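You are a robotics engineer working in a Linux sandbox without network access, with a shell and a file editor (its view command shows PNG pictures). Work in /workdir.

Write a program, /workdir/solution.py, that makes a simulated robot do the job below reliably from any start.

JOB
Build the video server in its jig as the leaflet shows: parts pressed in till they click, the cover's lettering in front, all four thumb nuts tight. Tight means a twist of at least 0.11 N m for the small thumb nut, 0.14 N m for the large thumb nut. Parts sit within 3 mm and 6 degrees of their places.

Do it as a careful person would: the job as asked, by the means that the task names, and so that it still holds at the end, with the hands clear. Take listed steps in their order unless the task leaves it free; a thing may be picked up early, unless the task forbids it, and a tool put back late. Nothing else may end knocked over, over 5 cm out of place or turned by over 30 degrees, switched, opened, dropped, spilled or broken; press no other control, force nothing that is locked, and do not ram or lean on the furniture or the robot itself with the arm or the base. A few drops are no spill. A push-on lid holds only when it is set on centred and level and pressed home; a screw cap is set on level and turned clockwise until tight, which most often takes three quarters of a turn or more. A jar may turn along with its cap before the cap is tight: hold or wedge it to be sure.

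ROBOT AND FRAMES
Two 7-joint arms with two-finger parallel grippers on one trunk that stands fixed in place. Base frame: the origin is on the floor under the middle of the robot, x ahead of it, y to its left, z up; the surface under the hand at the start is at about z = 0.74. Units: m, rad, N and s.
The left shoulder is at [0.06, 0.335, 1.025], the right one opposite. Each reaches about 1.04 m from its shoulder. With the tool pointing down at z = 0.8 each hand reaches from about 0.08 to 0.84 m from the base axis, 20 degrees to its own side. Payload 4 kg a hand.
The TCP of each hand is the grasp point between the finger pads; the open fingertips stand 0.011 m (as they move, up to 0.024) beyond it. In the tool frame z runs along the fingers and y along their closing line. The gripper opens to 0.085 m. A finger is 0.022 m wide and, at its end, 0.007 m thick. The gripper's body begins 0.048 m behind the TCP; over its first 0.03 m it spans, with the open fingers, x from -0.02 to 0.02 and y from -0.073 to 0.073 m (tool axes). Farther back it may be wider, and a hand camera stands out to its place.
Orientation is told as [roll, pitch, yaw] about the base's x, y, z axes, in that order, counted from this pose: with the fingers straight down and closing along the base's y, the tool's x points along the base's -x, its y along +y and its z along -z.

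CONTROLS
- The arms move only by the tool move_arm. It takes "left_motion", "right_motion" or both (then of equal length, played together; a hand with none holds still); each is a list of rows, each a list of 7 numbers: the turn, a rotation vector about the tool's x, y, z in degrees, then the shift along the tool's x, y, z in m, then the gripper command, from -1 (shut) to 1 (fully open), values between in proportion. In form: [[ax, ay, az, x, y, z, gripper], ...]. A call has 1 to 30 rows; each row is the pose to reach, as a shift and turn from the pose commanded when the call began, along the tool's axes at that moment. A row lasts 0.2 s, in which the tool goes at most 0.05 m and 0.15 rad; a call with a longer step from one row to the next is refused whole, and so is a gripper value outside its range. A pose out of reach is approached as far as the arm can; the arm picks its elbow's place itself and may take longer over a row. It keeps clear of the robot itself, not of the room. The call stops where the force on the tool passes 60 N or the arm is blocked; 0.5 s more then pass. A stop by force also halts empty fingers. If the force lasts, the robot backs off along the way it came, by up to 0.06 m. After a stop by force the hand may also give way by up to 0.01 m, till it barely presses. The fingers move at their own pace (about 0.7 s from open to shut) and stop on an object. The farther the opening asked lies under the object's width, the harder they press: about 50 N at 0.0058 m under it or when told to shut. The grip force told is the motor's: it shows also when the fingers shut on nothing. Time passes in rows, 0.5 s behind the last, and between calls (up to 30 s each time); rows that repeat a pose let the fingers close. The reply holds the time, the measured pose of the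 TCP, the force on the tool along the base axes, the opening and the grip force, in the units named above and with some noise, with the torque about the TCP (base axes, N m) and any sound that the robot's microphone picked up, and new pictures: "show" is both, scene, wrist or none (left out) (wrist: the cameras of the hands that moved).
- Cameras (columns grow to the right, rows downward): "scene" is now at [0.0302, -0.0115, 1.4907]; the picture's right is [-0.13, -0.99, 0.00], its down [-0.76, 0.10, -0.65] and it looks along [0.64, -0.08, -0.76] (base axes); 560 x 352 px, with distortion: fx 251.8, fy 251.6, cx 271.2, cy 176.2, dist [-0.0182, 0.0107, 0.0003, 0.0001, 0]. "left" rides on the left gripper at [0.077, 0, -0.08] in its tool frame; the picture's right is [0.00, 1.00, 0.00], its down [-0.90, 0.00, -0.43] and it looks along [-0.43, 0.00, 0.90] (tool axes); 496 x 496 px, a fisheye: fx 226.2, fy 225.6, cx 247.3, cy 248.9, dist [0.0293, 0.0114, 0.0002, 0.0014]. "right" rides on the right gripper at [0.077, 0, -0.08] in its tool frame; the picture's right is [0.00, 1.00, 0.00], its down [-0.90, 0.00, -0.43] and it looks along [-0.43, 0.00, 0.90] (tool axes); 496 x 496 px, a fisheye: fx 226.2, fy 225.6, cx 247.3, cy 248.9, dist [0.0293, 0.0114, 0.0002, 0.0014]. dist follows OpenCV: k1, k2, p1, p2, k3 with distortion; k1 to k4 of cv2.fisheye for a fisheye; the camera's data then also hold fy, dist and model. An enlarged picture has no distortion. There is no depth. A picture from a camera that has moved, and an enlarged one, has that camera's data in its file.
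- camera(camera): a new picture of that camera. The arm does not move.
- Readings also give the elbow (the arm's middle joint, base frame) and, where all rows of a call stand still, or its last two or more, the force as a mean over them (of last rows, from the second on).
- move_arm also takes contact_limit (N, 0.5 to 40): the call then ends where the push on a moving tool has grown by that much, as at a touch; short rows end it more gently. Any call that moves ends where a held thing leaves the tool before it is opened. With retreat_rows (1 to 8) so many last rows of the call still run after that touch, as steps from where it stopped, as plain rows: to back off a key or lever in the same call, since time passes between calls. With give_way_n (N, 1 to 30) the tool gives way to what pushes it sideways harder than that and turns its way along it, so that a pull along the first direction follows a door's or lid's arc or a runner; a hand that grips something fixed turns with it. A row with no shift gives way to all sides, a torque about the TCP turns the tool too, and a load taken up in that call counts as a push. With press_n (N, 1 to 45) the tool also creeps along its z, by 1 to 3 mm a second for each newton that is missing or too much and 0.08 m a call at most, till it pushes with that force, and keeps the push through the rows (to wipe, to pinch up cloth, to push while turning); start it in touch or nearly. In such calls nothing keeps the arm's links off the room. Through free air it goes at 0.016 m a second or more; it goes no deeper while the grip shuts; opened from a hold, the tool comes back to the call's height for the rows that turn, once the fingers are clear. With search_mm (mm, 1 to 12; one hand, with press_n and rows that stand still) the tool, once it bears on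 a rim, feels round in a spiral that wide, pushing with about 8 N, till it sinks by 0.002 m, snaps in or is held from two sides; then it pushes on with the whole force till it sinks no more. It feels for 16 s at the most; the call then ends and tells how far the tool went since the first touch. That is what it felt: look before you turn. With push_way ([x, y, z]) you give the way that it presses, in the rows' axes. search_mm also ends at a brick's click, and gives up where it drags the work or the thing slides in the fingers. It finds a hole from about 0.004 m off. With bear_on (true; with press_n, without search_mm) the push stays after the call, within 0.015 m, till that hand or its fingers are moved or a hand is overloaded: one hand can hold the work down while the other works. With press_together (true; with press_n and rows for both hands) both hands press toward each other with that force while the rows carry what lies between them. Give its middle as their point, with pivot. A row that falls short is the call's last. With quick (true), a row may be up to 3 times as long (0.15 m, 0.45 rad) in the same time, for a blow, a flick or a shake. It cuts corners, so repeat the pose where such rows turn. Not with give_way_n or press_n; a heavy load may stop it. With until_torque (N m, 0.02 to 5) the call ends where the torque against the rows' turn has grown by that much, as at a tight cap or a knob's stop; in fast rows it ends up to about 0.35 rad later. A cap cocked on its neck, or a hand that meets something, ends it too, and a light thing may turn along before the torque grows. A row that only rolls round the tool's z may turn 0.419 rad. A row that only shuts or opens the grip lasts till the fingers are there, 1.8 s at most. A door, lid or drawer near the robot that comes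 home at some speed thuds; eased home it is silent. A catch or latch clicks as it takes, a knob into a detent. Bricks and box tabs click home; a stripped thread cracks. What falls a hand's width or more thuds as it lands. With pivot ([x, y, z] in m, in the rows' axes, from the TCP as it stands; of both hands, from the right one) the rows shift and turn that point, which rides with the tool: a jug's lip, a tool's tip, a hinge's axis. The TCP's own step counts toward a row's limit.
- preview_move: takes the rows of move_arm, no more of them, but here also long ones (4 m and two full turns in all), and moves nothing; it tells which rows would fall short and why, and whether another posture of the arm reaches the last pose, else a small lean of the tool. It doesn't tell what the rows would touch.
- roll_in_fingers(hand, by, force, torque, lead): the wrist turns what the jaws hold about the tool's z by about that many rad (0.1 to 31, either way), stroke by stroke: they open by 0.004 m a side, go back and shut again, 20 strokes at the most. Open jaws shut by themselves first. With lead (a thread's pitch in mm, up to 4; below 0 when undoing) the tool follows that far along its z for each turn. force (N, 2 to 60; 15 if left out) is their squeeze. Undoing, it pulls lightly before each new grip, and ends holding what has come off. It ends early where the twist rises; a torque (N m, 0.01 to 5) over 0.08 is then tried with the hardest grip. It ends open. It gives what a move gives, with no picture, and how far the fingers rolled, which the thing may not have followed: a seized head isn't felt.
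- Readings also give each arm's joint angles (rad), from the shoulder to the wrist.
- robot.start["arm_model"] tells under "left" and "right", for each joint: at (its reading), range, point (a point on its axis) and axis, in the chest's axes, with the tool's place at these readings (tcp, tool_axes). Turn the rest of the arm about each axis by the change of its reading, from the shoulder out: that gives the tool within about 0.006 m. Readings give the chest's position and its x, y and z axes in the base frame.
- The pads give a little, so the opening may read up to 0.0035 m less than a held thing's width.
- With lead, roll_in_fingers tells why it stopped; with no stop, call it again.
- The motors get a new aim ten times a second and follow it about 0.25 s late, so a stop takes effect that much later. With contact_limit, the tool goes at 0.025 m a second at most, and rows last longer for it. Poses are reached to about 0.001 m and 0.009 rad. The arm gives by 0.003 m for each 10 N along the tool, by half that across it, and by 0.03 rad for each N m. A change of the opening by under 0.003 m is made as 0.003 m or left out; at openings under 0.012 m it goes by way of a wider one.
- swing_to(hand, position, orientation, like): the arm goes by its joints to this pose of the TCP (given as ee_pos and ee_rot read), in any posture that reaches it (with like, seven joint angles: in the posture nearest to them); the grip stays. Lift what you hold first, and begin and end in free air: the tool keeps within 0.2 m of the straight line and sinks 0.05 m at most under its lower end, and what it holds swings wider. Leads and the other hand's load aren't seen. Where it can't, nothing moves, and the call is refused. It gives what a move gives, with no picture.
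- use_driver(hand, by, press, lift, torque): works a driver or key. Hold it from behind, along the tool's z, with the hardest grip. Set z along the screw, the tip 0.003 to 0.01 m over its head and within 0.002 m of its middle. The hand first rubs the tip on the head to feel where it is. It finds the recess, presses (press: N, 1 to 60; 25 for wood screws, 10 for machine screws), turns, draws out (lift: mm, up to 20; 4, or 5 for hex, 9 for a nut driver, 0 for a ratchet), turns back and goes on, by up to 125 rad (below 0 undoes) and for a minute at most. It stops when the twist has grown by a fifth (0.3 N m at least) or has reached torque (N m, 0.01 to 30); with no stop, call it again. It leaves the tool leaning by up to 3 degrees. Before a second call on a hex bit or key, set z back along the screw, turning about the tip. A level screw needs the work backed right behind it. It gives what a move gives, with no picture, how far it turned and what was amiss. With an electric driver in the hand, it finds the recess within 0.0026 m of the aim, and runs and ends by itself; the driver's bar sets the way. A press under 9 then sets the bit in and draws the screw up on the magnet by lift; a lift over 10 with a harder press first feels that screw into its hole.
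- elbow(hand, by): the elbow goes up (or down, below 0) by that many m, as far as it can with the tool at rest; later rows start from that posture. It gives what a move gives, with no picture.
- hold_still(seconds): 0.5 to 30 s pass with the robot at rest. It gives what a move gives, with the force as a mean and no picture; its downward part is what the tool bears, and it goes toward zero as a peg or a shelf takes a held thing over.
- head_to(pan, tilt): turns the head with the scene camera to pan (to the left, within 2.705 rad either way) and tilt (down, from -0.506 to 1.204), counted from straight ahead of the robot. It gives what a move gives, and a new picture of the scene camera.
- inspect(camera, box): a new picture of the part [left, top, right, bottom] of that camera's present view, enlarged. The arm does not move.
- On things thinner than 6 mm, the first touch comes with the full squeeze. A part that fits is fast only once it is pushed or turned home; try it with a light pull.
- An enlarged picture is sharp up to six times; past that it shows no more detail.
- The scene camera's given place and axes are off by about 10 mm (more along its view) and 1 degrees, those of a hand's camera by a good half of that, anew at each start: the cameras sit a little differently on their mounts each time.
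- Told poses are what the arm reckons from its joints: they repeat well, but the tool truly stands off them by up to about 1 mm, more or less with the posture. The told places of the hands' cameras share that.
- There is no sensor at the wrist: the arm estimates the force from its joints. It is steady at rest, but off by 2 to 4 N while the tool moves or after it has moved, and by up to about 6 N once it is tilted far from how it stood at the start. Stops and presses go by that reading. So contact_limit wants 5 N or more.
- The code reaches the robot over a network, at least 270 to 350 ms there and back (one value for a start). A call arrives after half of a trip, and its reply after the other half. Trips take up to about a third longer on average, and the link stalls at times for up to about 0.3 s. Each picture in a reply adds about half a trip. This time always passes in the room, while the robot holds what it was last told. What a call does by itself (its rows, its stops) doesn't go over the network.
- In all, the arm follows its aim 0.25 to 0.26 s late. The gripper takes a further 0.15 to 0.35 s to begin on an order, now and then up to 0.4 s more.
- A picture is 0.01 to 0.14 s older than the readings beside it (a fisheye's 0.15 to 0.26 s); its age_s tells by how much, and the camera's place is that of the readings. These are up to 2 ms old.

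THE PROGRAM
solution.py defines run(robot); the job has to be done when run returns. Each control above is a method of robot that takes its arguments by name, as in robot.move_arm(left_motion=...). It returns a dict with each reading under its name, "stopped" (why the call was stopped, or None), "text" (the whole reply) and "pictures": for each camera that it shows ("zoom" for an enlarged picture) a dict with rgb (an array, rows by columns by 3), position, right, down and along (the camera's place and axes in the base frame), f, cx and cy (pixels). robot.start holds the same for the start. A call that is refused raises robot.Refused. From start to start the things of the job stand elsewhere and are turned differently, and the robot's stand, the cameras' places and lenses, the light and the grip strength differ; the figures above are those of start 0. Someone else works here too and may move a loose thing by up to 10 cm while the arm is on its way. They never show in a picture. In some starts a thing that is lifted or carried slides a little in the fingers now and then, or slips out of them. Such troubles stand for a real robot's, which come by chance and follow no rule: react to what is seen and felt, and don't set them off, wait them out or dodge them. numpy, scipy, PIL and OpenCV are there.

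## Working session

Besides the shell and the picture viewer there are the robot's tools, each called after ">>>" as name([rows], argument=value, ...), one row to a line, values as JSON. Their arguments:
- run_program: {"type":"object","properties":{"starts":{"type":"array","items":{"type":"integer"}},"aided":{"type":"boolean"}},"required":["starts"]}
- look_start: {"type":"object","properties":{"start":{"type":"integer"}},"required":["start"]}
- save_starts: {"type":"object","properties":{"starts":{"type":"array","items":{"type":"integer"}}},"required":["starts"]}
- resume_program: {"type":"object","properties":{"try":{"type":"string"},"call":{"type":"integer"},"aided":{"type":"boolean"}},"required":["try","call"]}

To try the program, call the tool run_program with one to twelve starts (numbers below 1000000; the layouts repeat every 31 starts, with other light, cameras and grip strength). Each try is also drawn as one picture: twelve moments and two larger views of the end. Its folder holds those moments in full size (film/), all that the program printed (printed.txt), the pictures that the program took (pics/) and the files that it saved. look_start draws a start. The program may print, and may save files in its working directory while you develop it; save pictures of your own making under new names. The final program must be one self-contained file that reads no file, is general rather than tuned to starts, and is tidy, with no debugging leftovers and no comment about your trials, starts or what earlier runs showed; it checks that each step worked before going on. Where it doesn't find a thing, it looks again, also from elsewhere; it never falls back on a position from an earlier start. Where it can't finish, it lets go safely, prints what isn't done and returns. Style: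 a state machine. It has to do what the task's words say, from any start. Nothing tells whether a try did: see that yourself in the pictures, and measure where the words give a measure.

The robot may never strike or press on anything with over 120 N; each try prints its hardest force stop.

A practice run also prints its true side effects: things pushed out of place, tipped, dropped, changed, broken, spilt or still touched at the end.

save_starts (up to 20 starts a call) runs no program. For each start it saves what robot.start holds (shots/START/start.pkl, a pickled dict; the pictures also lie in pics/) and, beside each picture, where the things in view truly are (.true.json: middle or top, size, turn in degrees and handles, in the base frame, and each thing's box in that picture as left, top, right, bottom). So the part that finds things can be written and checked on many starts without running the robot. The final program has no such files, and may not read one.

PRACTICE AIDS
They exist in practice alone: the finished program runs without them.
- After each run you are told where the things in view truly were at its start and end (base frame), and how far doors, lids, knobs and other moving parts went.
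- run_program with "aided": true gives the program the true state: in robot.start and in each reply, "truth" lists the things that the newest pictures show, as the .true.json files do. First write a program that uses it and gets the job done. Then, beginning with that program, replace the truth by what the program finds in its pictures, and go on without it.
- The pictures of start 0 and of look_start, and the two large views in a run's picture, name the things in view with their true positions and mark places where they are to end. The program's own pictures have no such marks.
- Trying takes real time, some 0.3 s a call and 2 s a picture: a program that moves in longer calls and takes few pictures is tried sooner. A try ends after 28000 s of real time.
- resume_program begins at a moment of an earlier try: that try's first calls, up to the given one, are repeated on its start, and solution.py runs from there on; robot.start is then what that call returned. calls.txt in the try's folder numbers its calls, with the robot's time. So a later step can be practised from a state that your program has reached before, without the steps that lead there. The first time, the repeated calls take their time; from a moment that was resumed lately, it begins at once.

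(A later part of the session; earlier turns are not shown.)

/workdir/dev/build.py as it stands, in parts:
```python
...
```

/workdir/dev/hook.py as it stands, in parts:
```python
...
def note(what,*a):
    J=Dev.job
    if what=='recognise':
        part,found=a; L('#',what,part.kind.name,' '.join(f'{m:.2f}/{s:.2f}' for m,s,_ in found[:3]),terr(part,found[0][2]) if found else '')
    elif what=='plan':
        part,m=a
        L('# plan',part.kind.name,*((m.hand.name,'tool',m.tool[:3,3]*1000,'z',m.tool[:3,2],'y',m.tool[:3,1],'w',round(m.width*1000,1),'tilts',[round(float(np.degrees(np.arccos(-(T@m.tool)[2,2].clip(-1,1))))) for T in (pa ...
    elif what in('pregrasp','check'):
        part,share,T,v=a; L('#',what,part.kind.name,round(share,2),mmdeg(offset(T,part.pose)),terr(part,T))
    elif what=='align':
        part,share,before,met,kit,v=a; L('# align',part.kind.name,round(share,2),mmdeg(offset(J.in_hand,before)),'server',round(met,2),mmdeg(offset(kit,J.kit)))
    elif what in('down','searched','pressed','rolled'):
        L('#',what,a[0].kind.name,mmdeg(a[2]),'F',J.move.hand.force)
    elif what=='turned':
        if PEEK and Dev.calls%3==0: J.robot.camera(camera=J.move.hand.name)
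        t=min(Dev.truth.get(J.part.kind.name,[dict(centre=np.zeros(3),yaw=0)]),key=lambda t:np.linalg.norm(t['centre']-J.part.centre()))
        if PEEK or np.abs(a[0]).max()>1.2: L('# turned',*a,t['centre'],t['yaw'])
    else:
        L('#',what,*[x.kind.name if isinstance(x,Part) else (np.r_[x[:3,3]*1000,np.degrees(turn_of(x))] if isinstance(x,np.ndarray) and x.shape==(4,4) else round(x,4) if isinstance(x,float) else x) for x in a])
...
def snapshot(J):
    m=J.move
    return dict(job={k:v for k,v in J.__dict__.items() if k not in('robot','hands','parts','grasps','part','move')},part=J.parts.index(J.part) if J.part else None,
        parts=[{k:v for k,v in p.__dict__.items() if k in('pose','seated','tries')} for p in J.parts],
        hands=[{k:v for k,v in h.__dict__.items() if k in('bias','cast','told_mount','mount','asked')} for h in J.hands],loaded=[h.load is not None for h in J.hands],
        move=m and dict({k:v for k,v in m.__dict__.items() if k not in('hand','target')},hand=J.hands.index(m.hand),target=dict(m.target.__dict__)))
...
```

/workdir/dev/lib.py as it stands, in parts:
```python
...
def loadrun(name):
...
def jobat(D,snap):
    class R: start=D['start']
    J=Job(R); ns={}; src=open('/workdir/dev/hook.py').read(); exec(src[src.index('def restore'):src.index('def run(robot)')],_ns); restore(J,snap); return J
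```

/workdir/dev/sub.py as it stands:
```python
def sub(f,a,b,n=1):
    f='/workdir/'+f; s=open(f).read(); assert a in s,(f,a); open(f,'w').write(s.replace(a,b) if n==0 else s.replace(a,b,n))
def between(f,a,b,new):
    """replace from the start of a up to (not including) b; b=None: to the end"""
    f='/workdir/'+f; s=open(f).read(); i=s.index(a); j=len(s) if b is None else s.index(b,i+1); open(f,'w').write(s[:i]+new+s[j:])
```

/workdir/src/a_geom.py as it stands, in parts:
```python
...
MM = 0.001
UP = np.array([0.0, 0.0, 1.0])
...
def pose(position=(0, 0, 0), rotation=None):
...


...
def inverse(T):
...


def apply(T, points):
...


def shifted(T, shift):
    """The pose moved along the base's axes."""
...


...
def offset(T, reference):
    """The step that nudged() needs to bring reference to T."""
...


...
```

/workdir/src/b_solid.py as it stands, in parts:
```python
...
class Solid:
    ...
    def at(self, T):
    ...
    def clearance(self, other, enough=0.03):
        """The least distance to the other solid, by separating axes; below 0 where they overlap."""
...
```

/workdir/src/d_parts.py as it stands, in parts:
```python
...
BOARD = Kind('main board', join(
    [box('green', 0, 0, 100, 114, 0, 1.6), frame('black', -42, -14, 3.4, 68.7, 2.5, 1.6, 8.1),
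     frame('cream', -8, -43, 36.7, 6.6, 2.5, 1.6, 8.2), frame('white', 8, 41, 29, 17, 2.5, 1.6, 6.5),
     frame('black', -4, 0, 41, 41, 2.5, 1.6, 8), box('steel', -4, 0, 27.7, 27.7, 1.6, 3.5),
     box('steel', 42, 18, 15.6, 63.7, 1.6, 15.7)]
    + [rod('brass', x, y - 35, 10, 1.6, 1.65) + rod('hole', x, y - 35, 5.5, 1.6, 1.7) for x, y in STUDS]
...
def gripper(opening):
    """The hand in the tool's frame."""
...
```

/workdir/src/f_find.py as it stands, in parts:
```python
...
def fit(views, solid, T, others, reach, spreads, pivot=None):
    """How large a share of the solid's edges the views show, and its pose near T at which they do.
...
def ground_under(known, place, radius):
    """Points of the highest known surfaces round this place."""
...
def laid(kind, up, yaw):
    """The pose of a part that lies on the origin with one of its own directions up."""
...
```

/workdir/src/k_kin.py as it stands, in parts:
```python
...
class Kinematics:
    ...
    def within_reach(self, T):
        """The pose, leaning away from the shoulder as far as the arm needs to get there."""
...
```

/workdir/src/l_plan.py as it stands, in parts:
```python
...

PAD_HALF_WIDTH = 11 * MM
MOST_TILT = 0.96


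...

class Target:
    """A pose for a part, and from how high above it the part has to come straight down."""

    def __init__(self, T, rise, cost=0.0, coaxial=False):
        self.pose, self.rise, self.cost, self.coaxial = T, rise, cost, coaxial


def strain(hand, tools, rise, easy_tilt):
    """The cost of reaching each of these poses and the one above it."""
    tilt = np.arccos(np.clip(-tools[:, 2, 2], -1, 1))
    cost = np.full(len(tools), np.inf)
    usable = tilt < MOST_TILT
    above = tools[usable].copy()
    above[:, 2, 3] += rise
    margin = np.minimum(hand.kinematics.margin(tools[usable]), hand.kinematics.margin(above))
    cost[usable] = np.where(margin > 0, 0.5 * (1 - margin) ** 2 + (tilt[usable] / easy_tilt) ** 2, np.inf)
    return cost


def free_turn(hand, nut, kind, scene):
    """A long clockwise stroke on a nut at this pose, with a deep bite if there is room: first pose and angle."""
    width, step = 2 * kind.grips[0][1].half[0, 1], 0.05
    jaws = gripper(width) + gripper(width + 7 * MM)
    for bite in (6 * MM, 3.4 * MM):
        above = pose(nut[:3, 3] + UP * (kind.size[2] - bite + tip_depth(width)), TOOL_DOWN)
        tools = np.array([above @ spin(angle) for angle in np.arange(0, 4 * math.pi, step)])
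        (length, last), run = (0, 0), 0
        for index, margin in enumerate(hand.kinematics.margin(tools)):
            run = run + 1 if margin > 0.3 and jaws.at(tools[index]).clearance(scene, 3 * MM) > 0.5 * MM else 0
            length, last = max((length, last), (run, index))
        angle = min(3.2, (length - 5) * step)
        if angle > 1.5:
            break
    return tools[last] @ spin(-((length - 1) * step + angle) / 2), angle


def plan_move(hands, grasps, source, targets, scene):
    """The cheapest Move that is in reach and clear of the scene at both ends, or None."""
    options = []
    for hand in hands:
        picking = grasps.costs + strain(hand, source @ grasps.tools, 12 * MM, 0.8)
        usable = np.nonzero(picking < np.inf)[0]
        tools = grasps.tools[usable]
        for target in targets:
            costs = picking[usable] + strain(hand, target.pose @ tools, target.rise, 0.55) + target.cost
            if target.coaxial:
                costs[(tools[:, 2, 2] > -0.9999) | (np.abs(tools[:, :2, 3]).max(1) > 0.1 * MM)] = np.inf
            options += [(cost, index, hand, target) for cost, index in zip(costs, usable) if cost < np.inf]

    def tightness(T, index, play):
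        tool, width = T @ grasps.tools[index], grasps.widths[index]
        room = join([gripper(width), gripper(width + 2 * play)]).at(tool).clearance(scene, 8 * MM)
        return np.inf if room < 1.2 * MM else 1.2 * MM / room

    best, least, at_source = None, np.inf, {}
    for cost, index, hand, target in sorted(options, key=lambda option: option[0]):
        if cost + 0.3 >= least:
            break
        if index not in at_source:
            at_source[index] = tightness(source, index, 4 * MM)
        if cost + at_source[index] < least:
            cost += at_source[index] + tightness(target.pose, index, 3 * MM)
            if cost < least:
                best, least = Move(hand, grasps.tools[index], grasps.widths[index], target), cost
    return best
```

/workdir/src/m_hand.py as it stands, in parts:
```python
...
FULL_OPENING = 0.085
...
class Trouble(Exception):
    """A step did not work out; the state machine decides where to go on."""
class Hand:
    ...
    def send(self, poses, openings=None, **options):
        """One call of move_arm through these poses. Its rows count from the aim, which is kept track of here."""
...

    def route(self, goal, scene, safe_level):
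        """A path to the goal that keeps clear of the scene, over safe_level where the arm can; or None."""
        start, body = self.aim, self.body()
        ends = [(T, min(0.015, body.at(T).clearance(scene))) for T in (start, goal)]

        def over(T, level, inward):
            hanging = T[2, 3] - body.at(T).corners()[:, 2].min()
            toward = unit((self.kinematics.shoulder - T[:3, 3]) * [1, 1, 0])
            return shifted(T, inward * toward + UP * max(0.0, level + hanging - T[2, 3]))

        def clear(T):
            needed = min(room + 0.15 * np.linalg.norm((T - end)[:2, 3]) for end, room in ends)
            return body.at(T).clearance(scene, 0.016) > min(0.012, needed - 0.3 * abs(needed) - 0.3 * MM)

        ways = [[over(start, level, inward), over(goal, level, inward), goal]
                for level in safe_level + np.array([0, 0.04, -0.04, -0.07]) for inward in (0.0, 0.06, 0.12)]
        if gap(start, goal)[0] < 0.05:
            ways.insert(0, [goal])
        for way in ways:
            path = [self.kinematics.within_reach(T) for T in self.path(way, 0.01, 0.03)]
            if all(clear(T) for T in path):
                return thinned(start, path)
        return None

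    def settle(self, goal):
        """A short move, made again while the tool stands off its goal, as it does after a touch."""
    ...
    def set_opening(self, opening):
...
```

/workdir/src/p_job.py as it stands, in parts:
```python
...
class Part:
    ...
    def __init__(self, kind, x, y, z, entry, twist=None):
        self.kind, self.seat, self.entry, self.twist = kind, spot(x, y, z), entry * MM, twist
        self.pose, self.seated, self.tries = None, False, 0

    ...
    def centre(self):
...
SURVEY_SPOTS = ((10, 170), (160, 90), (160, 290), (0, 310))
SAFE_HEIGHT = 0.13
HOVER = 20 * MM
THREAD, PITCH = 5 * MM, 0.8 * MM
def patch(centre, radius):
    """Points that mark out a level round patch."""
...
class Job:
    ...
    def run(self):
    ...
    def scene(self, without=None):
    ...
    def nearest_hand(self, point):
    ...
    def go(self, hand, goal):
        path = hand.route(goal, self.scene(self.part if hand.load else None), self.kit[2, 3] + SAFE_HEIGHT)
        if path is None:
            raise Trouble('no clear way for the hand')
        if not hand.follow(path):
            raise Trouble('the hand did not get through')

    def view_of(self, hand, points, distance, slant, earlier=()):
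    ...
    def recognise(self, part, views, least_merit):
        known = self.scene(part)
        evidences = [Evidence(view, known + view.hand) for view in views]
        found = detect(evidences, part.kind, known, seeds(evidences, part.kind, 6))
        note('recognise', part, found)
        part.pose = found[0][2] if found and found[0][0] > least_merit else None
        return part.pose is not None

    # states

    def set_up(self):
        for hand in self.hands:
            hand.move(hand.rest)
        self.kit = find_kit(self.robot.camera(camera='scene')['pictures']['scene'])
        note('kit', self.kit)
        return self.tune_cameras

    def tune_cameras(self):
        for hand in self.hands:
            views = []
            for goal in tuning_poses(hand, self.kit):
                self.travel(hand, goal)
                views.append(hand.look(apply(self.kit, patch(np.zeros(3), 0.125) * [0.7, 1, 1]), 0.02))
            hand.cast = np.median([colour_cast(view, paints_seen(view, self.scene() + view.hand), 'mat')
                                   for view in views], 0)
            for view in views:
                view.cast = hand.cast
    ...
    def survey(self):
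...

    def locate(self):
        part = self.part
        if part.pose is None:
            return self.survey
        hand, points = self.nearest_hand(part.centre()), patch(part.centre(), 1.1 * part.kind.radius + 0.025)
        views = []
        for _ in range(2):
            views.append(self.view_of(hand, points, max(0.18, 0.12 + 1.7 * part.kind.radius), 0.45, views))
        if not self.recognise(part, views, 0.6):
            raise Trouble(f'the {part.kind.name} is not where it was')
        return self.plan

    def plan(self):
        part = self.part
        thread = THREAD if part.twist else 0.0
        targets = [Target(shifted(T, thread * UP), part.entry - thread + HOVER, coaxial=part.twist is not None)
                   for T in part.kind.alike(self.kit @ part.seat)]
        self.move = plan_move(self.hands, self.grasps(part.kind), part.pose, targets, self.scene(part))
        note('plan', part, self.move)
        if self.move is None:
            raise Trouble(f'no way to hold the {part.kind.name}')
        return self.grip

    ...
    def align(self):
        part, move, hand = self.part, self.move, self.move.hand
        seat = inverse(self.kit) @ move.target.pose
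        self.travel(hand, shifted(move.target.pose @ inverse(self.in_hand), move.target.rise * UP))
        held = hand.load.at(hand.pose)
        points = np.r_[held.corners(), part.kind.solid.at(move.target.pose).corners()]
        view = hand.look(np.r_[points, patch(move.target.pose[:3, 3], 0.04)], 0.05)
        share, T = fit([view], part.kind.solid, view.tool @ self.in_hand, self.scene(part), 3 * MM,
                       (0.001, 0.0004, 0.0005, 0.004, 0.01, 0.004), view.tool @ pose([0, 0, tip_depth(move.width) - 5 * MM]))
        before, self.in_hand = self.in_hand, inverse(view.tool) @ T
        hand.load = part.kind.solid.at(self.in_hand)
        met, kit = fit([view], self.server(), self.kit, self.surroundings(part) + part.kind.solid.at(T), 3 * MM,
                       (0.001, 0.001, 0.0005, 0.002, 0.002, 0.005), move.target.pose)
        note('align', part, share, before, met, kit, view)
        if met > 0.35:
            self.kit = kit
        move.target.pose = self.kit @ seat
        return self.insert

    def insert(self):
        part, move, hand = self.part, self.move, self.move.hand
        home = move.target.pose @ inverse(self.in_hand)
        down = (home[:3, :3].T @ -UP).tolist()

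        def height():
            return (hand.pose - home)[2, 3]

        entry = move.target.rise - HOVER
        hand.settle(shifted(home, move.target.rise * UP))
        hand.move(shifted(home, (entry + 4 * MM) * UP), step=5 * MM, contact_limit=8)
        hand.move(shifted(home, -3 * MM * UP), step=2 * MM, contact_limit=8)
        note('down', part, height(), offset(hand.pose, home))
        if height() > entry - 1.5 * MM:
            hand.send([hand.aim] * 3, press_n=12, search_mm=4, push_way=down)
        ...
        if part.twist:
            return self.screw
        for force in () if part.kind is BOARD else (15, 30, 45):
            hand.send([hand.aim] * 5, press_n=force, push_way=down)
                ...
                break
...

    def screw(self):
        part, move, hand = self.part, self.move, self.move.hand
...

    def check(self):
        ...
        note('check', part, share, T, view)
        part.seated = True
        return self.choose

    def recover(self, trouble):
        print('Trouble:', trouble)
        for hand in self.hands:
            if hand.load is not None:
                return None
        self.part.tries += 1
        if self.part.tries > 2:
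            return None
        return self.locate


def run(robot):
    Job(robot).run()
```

```bash
cd /workdir; cat > dev/p.py <<'E'
exec(open('/workdir/dev/sub.py').read())
sub('src/l_plan.py',"MOST_TILT = 0.96\n","")
between('src/l_plan.py','class Target','def free_turn','''class Target:
    """A pose for a part, in the server or set aside, and from how high above it the part comes straight down."""

    def __init__(self, T, rise, aside=False, cost=0.0, coaxial=False):
        self.pose, self.rise, self.aside, self.cost, self.coaxial = T, rise, aside, cost, coaxial


def strain(hand, tools, rise, easy_tilt):
    """The cost of reaching each of these poses and the one above it."""
    tilt = np.arccos(np.clip(-tools[:, 2, 2], -1, 1))
    cost = np.full(len(tools), np.inf)
    usable = tilt < 1.35 * easy_tilt
    above = tools[usable].copy()
    above[:, 2, 3] += rise
    margin = np.minimum(hand.kinematics.margin(tools[usable]), hand.kinematics.margin(above))
    cost[usable] = np.where(margin > 0, 0.5 * (1 - margin) ** 2 + (tilt[usable] / easy_tilt) ** 2, np.inf)
    return cost


def flips(T):
    """How many quarter turns a part at this pose is from standing upright."""
    return round(math.acos(np.clip(T[2, 2], -1, 1)) / (math.pi / 2))


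def places_aside(kind, source, kit, scene):
    """Targets on free ground near by: a quarter turn nearer to upright or, at a cost, lying as before."""
    spots = []
    for x, y in SPARE_SPOTS:
        place = apply(kit, np.array([x, y, 0]) * MM)
        ground = ground_under(scene, place, kind.radius + 15 * MM)[:, 2]
        if np.ptp(ground) < MM and abs(ground[0] - place[2]) < 10 * MM:
            spots.append(np.r_[place[:2], ground[0]])
    spots = sorted(spots, key=lambda place: np.linalg.norm(place - source[:3, 3]))[:3]
    ups = [up for up in np.r_[kind.rests, -kind.rests[kind.rests[:, 2] == 0]]]
    return [Target(pose(place) @ T, 25 * MM, True, 4 * (flips(T) == flips(source)) + np.linalg.norm(place - source[:3, 3]))
            for place in spots for up in ups for T in [laid(kind, up, yaw) for yaw in np.arange(12) * math.pi / 6]
            if flips(T) == flips(source) - 1 or up @ source[2, :3] > 0.7]


''')
sub('src/l_plan.py',"PAD_HALF_WIDTH = 11 * MM\n","PAD_HALF_WIDTH = 11 * MM\nSPARE_SPOTS = [(x, y) for x in (-190, -140, -30, 10, 70, 120) for y in range(-300, 301, 50)]\n")
sub('src/l_plan.py',"target.rise, 0.55) + target.cost","target.rise, 0.95 if target.aside else 0.45)\n            costs += target.cost")
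sub('src/p_job.py',"""        self.move = plan_move(self.hands, self.grasps(part.kind), part.pose, targets, self.scene(part))
""","""        grasps, scene = self.grasps(part.kind), self.scene(part)
        self.move = (plan_move(self.hands, grasps, part.pose, targets, scene)
                     or plan_move(self.hands, grasps, part.pose, places_aside(part.kind, part.pose, self.kit, scene), scene))
""")
sub('src/p_job.py',"""        met, kit = fit(""","""        if move.target.aside:
            note('align', part, share, before, 0, self.kit, view)
            return self.set_aside
        met, kit = fit(""")
sub('src/p_job.py',"""    def insert(self):
""","""    def set_aside(self):
        part, move, hand = self.part, self.move, self.move.hand
        home = move.target.pose @ inverse(self.in_hand)
        hand.settle(shifted(home, 6 * MM * UP))
        hand.move(shifted(home, -2 * MM * UP), step=MM, contact_limit=5)
        note('down', part, 0, offset(hand.pose, home))
        part.pose = shifted(move.target.pose, (hand.pose - home)[:3, 3] * [1, 1, 0])
        hand.set_opening(move.width + 12 * MM)
        hand.load = None
        hand.move(shifted(hand.pose, 45 * MM * UP), step=0.01)
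        return self.locate

    def insert(self):
""")
sub('dev/hook.py',"'tilts',","'aside' if m.target.aside else '',(inverse(J.kit)@m.target.pose)[:3,3]*1000,'tilts',")
E
python3 dev/p.py; cat > dev/t.py <<'E'
exec(open('/workdir/dev/lib.py').read())
V,D=loadrun('020_start19'); k=[k for k in D['states'] if k[1]=='plan'][1]; J=jobat(D,D['states'][k])
def show(p,m):
    if not m: return print(p.kind.name,'NONE')
    print(p.kind.name,m.hand.name,'aside' if m.target.aside else '',((inverse(J.kit)@m.target.pose)[:3,3]*1000).round(),'flips',flips(m.target.pose),'tool',(m.tool[:3,3]*1000).round(1),'y',m.tool[:3,1].round(1),'tilts',[round(float(np.degrees(np.arccos(-(T@m.tool)[2,2].clip(-1,1))))) for T in (p.pose,m.target.pose)],'cam up',[(T@m.tool)[2,0].round(1) for T in (p.pose,m.target.pose)],'room',[round(gripper(m.width+0.006).at(T@m.tool).clearance(J.scene(p))*1000,1) for T in (p.pose,m.target.pose)],'margin',[round(float(m.hand.kinematics.margin(T@m.tool)),1) for T in (p.pose,m.target.pose)])
for p in J.parts[3:]:
    J.part=p
    for _ in range(4):
        t=time.time()
        try: J.plan()
        except Trouble: pass
        print(round(time.time()-t,1),end=' '); show(p,J.move)
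        if not J.move: break
        p.pose=J.move.target.pose
        if not J.move.target.aside: break
    p.seated=True
E
python3 dev/t.py
```

```text
0.5 network card left aside [-40. 283.   5.] flips 1 tool [ 0.  19.1 20.1] y [1. 0. 0.] tilts [0, 0] cam up [np.float64(-0.0), np.float64(-0.0)] room [np.float64(3.3), np.float64(3.4)] margin [1.0, 1.0]
0.2 network card left aside [-30. 300.   0.] flips 0 tool [ 0.  20.8 40. ] y [1. 0. 0.] tilts [37, 52] cam up [np.float64(0.6), np.float64(-0.8)] room [np.float64(2.7), np.float64(18.5)] margin [1.0, 1.0]
0.0 network card left  [-8. -8. 12.] flips 0 tool [-0.  0. 41.] y [0. 1. 0.] tilts [0, 0] cam up [np.float64(-0.0), np.float64(0.0)] room [np.float64(16.9), np.float64(10.4)] margin [1.0, 1.0]
0.4 power block left  [ 8. 76. 12.] flips 0 tool [-12.6   0.   44.1] y [0. 1. 0.] tilts [15, 15] cam up [np.float64(-0.3), np.float64(-0.3)] room [np.float64(8.3), np.float64(1.4)] margin [1.0, 0.7]
0.2 memory module left  [-42.  21.  12.] flips 0 tool [-0.   0.  33.3] y [0. 1. 0.] tilts [3, 0] cam up [np.float64(-0.0), np.float64(-0.0)] room [np.float64(7.9), np.float64(6.7)] margin [1.0, 1.0]
0.6 heat sink right  [-4. 35. 13.] flips 0 tool [-25.7   0.   36. ] y [0. 1. 0.] tilts [30, 30] cam up [np.float64(-0.5), np.float64(-0.5)] room [np.float64(11.7), np.float64(1.5)] margin [1.0, 1.0]
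0.4 cooling fan right  [-4. 35. 33.] flips 0 tool [-0.  -0.  27.2] y [ 1. -0.  0.] tilts [0, 0] cam up [np.float64(0.0), np.float64(-0.0)] room [np.float64(4.6), np.float64(4.1)] margin [1.0, 1.0]
0.3 disk cage right  [  0. -63.   3.] flips 0 tool [-26.4   0.   37. ] y [ 0. -1.  0.] tilts [0, 0] cam up [np.float64(-0.0), np.float64(0.0)] room [np.float64(10.2), np.float64(4.3)] margin [1.0, 1.0]
0.4 small disk right  [  0. -78.   8.] flips 0 tool [24.4  0.  80.1] y [0. 1. 0.] tilts [0, 0] cam up [np.float64(0.0), np.float64(-0.0)] room [np.float64(28.6), np.float64(6.2)] margin [1.0, 1.0]
0.2 small disk right  [  0. -48.   8.] flips 0 tool [-0.   0.  89.6] y [0. 1. 0.] tilts [0, 0] cam up [np.float64(-0.0), np.float64(0.0)] room [30.0, np.float64(1.9)] margin [1.0, 1.0]
0.3 server cover left  [0. 0. 3.] flips 0 tool [  0.    1.3 118.2] y [1. 0. 0.] tilts [8, 8] cam up [np.float64(-0.1), np.float64(-0.1)] room [30.0, np.float64(27.8)] margin [0.6, 1.0]
0.2 large thumb nut right  [ -0. 100.  94.] flips 0 tool [-0. -0. 29.] y [ 0.9 -0.5  0. ] tilts [0, 0] cam up [np.float64(0.0), np.float64(-0.0)] room [np.float64(4.1), np.float64(9.5)] margin [1.0, 1.0]
0.1 large thumb nut right  [  -0. -100.   94.] flips 0 tool [-0. -0. 29.] y [ 0.9 -0.5  0. ] tilts [0, 0] cam up [np.float64(-0.0), np.float64(-0.0)] room [np.float64(4.5), np.float64(9.5)] margin [1.0, 1.0]
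```

```bash
cd /workdir; python3 dev/build.py --resume 020_start19 165 choose --limit 1300
```

```text
(no output)
```

>>> resume_program(try="020_start19", call=165, aided=true)

```text
start 19: the program ran to its end; ended at 565 s after 13 calls; force stops 0; side effects: none; picture: runs/021_start19/film.png
truly, at the start (base frame, m): main board middle [0.73, -0.04, 0.766], turned -90.0 degrees; server cover middle [0.74, 0.165, 0.804], turned -90.0 degrees; small thumb nut middle [0.58, 0.08, 0.753], turned -90.0 degrees; small thumb nut middle [0.58, 0.13, 0.753], turned -90.0 degrees; heat sink middle [0.78, -0.139, 0.76], turned -103.0 degrees; memory module middle [0.635, 0.11, 0.763], turned -90.0 degrees; network card middle [0.587, 0.285, 0.753], turned 76.0 degrees; power block middle [0.627, 0.25, 0.761], turned -90.0 degrees; cooling fan middle [0.568, -0.351, 0.753], turned -31.0 degrees; disk cage middle [0.73, -0.25, 0.763], turned -90.0 degrees; small disk middle [0.735, -0.33, 0.783], turned -90.0 degrees; small disk middle [0.735, -0.39, 0.783], turned -90.0 degrees; large thumb nut middle [0.617, -0.226, 0.754], turned -152.0 degrees; large thumb nut middle [0.6, -0.275, 0.754], turned -90.0 degrees; server chassis middle [0.58, -0.07, 0.797], turned -90.0 degrees; server kit board middle [0.655, -0.07, 0.749], turned -90.0 degrees
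truly, at the end (base frame, m): main board middle [0.58, -0.035, 0.766], turned -90.0 degrees; server cover middle [0.74, 0.165, 0.804], turned -90.0 degrees; small thumb nut middle [0.611, -0.075, 0.765], turned -44.0 degrees; small thumb nut middle [0.547, 0.001, 0.765], turned -40.0 degrees; heat sink middle [0.78, -0.139, 0.76], turned -103.0 degrees; memory module middle [0.635, 0.11, 0.763], turned -90.0 degrees; network card middle [0.566, 0.251, 0.753], turned -37.0 degrees; power block middle [0.627, 0.25, 0.761], turned -90.0 degrees; cooling fan middle [0.568, -0.351, 0.753], turned -31.0 degrees; disk cage middle [0.73, -0.25, 0.763], turned -90.0 degrees; small disk middle [0.735, -0.33, 0.783], turned -90.0 degrees; small disk middle [0.735, -0.39, 0.783], turned -90.0 degrees; large thumb nut middle [0.617, -0.226, 0.754], turned -152.0 degrees; large thumb nut middle [0.6, -0.275, 0.754], turned -90.0 degrees; server chassis middle [0.579, -0.069, 0.797], turned -90.0 degrees; server kit board middle [0.655, -0.07, 0.749], turned -90.0 degrees
Trouble: the hand did not get through
seated 3 calls 178 pics 3 cpu 3
```

```bash
cd /workdir; grep -v '== ' runs/021_start19/log.txt | cut -c1-250 | head -130
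```

```text
[170 540s] # recognise network card 1.24/0.82 1.24/0.82 1.20/0.83 err [-0.35  0.67 -0.25] tilt 90/90
[170 540s] # plan network card left tool [ 0.   19.12 20.12] z [ 0. -1.  0.] y [1. 0. 0.] w 44.0 aside [-39.94 282.63   5.05] tilts [0, 0]
[173 552s] # pregrasp network card 0.83 [-0.12 -0.43 -0.    0.12 -0.02 -0.12] err [-0.52  0.25 -0.29] tilt 90/90
[175 556s] # gripped network card 0.0441 0.044
[178 565s]     move_arm {} stopped in row 5 (left hand): the held thing left the tool {'heard': 'thud'}
[178 565s] !! TROUBLE the hand did not get through
```

```bash
cd /workdir; ls runs/021_start19/film; tail -8 runs/021_start19/calls.txt; python3 - <<'E'
import cv2,glob,numpy as np
fs=sorted(glob.glob('/workdir/runs/021_start19/film/*.png'))[-4:]
ims=[cv2.imread(f) for f in fs]; print(ims[0].shape)
ims=[cv2.resize(i,(640,640*i.shape[0]//i.shape[1])) for i in ims]
cv2.imwrite('/workdir/v/a.png',np.vstack([np.hstack(ims[:2]),np.hstack(ims[2:])]))
E
```

```text
00_226s.png
01_238s.png
02_268s.png
03_283s.png
04_305s.png
05_359s.png
06_380s.png
07_425s.png
08_451s.png
09_478s.png
10_547s.png
11_565s.png
171 547.0 s move_arm
172 551.9 s move_arm
173 552.2 s inspect
174 554.2 s move_arm
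175 556.4 s move_arm
176 558.7 s move_arm
177 563.0 s move_arm
178 564.6 s move_arm
(400, 640, 3)
```

View /workdir/v/a.png

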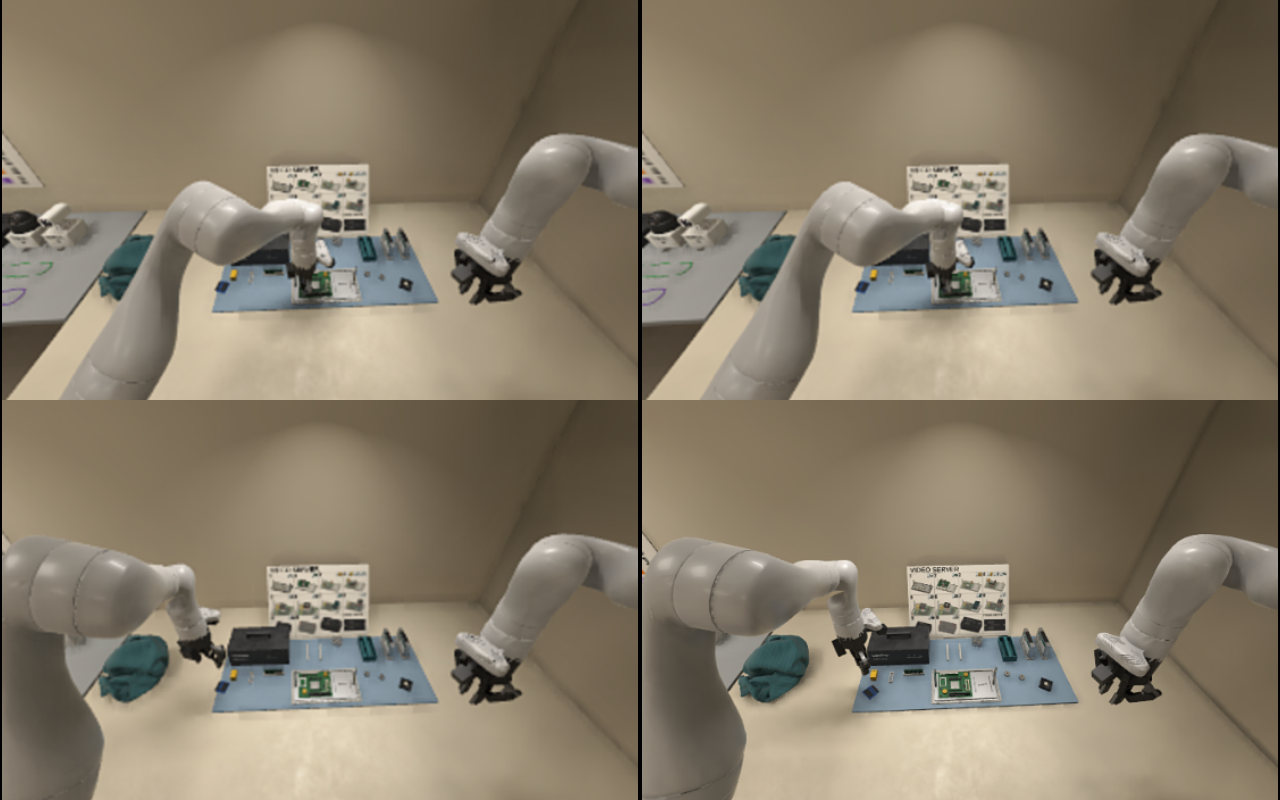

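```bash
cd /workdir; cat > dev/p.py <<'E'
exec(open('/workdir/dev/sub.py').read())
sub('src/m_hand.py','''    def route(self, goal, scene, safe_level):
        """A path to the goal that keeps clear of the scene, over safe_level where the arm can; or None."""''','''    def route(self, goal, scene, levels):
        """A path to the goal that keeps clear of the scene, over the first of these levels that will do; or None."""''')
sub('src/m_hand.py',"for level in safe_level + np.array([0, 0.04, -0.04, -0.07]) for inward","for level in levels for inward")
sub('src/p_job.py',"SAFE_HEIGHT = 0.13\n","EMPTY_HEIGHTS, CARRYING_HEIGHTS = (0.13, 0.17, 0.09, 0.06), (0.03, 0.05, 0.07, 0.1, 0.13, 0.17)\n")
sub('src/p_job.py',"""        path = hand.route(goal, self.scene(self.part if hand.load else None), self.kit[2, 3] + SAFE_HEIGHT)
""","""        scene, heights = (self.scene(self.part), CARRYING_HEIGHTS) if hand.load else (self.scene(), EMPTY_HEIGHTS)
        path = hand.route(goal, scene, self.kit[2, 3] + np.array(heights))
""")
sub('src/p_job.py',"self.pose, self.seated, self.tries = None, False, 0","self.pose, self.last_place, self.seated, self.tries = None, None, False, 0")
sub('src/p_job.py',"""        part.pose = found[0][2] if found and found[0][0] > least_merit else None
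        return part.pose is not None
""","""        part.pose = found[0][2] if found and found[0][0] > least_merit else None
        if part.pose is not None:
            part.last_place = part.centre()
        return part.pose is not None

    def two_views(self, centre, radius, distance, slant):
        hand, views = self.nearest_hand(centre), []
        for _ in range(2):
            views.append(self.view_of(hand, patch(centre, radius), distance, slant, views))
        return views

    def holding(self):
        move = self.move
        return move.hand.load is not None and move.hand.opening > max(0.4 * move.width, move.width - 4.5 * MM)

    def release(self, play, rise):
        hand = self.move.hand
        hand.set_opening(min(FULL_OPENING, self.move.width + 2 * play))
        hand.load = None
        hand.move(hand.kinematics.within_reach(shifted(hand.pose, rise * UP)), step=0.015)
""")
between('src/p_job.py','    def locate','    def plan','''    def locate(self):
        part = self.part
        if part.pose is None:
            return self.search
        radius = part.kind.radius
        if not self.recognise(part, self.two_views(part.centre(), 1.1 * radius + 0.025, max(0.18, 0.12 + 1.7 * radius), 0.45), 0.6):
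            raise Trouble(f'the {part.kind.name} is not where it was')
        return self.plan

    def search(self):
        part = self.part
        if part.last_place is not None:
            place, part.last_place = part.last_place, None
            if self.recognise(part, self.two_views(place, 0.12 + 0.5 * part.kind.radius, 0.3, 0.3), 0.5):
                return self.locate
        self.survey()
        if part.pose is None:
            raise Trouble(f'the {part.kind.name} is nowhere to be seen')
        return self.locate

''')
sub('src/p_job.py',"""        hand.set_opening(move.width + 12 * MM)
        hand.load = None
        hand.move(shifted(hand.pose, 45 * MM * UP), step=0.01)
""","""        self.release(6 * MM, 45 * MM)
""")
between('src/p_job.py',"        for force in () if part.kind is BOARD","    def screw",'''        for force in () if part.kind is BOARD else (12, 24, 36, 45):
            hand.send([hand.aim] * 5, press_n=force, push_way=down)
            note('pressed', part, height(), offset(hand.pose, home))
            if 'click' in hand.reply.get('heard', ''):
                break
        part.pose = move.target.pose
        self.release(2 * MM, 25 * MM)
        return self.check

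''')
between('src/p_job.py',"    def recover","def run(robot)",'''    def recover(self, trouble):
        print('Trouble:', trouble)
        self.part.tries += 1
        if self.part.tries > 4:
            return None
        if self.move is None:
            return self.locate
        hand = self.move.hand
        if self.holding():
            hand.move(shifted(hand.pose, 10 * MM * UP))
            return self.align
        if hand.load is not None:
            self.part.pose, self.part.last_place = None, np.r_[hand.pose[:2, 3], self.kit[2, 3]]
        self.release(4 * MM, 30 * MM)
        self.move = None
        return self.locate


''')
sub('src/p_job.py',"""        part.seated = True
""","""        part.seated, self.move = True, None
""")
sub('dev/hook.py',"if k in('pose','seated','tries')","if k in('pose','seated','tries','last_place')")
sub('dev/hook.py',"'F',J.move.hand.force)","'F',J.move.hand.force,'w',J.move.hand.opening)")
E
python3 dev/p.py; python3 dev/build.py --resume 020_start19 165 choose --limit 1400
```

```text
(no output)
```

>>> resume_program(try="020_start19", call=165, aided=true)

```text
start 19: the program ran to its end; ended at 1401 s after 371 calls; force stops 0; side effects: nv knob0 is still touched; picture: runs/022_start19/film.png
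truly, at the start (base frame, m): main board middle [0.73, -0.04, 0.766], turned -90.0 degrees; server cover middle [0.74, 0.165, 0.804], turned -90.0 degrees; small thumb nut middle [0.58, 0.08, 0.753], turned -90.0 degrees; small thumb nut middle [0.58, 0.13, 0.753], turned -90.0 degrees; heat sink middle [0.78, -0.139, 0.76], turned -103.0 degrees; memory module middle [0.635, 0.11, 0.763], turned -90.0 degrees; network card middle [0.587, 0.285, 0.753], turned 76.0 degrees; power block middle [0.627, 0.25, 0.761], turned -90.0 degrees; cooling fan middle [0.568, -0.351, 0.753], turned -31.0 degrees; disk cage middle [0.73, -0.25, 0.763], turned -90.0 degrees; small disk middle [0.735, -0.33, 0.783], turned -90.0 degrees; small disk middle [0.735, -0.39, 0.783], turned -90.0 degrees; large thumb nut middle [0.617, -0.226, 0.754], turned -152.0 degrees; large thumb nut middle [0.6, -0.275, 0.754], turned -90.0 degrees; server chassis middle [0.58, -0.07, 0.797], turned -90.0 degrees; server kit board middle [0.655, -0.07, 0.749], turned -90.0 degrees
truly, at the end (base frame, m): main board middle [0.581, -0.035, 0.766], turned -90.0 degrees; server cover middle [0.581, -0.07, 0.808], turned -90.0 degrees; small thumb nut middle [0.613, -0.076, 0.765], turned -44.0 degrees; small thumb nut middle [0.549, 0.0, 0.765], turned -40.0 degrees; heat sink middle [0.577, -0.035, 0.774], turned -90.0 degrees; power block middle [0.589, 0.006, 0.773], turned 90.0 degrees; large thumb nut middle [0.584, -0.17, 0.872], turned -53.0 degrees; large thumb nut middle [0.581, 0.03, 0.843], turned -79.0 degrees; server chassis middle [0.581, -0.07, 0.797], turned -90.0 degrees; server kit board middle [0.655, -0.07, 0.749], turned -90.0 degrees; server leaflet middle [0.92, -0.07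, 0.873], turned -90.0 degrees
Trouble: the power block has moved
Trouble: the power block has moved
Trouble: the power block is not where it was
Trouble: the memory module is not where it was
Trouble: the memory module is not where it was
Trouble: the hand did not get through
Trouble: the hand did not get through
*k); o=mmdeg(offset(self.pose,poses[-1]))
    ~~~~~^^^^^^^^^^^^^^^^^^^
  File "solution.py", line 1081, in send
    self.call(self.robot.move_arm, **{self.name + '_motion': np.round(rows, 6).tolist()}, **options)
    ~~~~~~~~~^^^^^^^^^^^^^^^^^^^^^^^^^^^^^^^^^^^^^^^^^^^^^^^^^^^^^^^^^^^^^^^^^^^^^^^^^^^^^^^^^^^^^^^
  File "solution.py", line 1086, in call
    self.reply = control(**arguments)
                 ~~~~~~~^^^^^^^^^^^^^
  File "solution.py", line 1664, in call
    if Dev.t>LIMIT: raise SystemError('time limit')
                    ^^^^^^^^^^^^^^^^^^^^^^^^^^^^^^^
SystemError: time limit

seated 13 calls 536 pics 95 cpu 46
```

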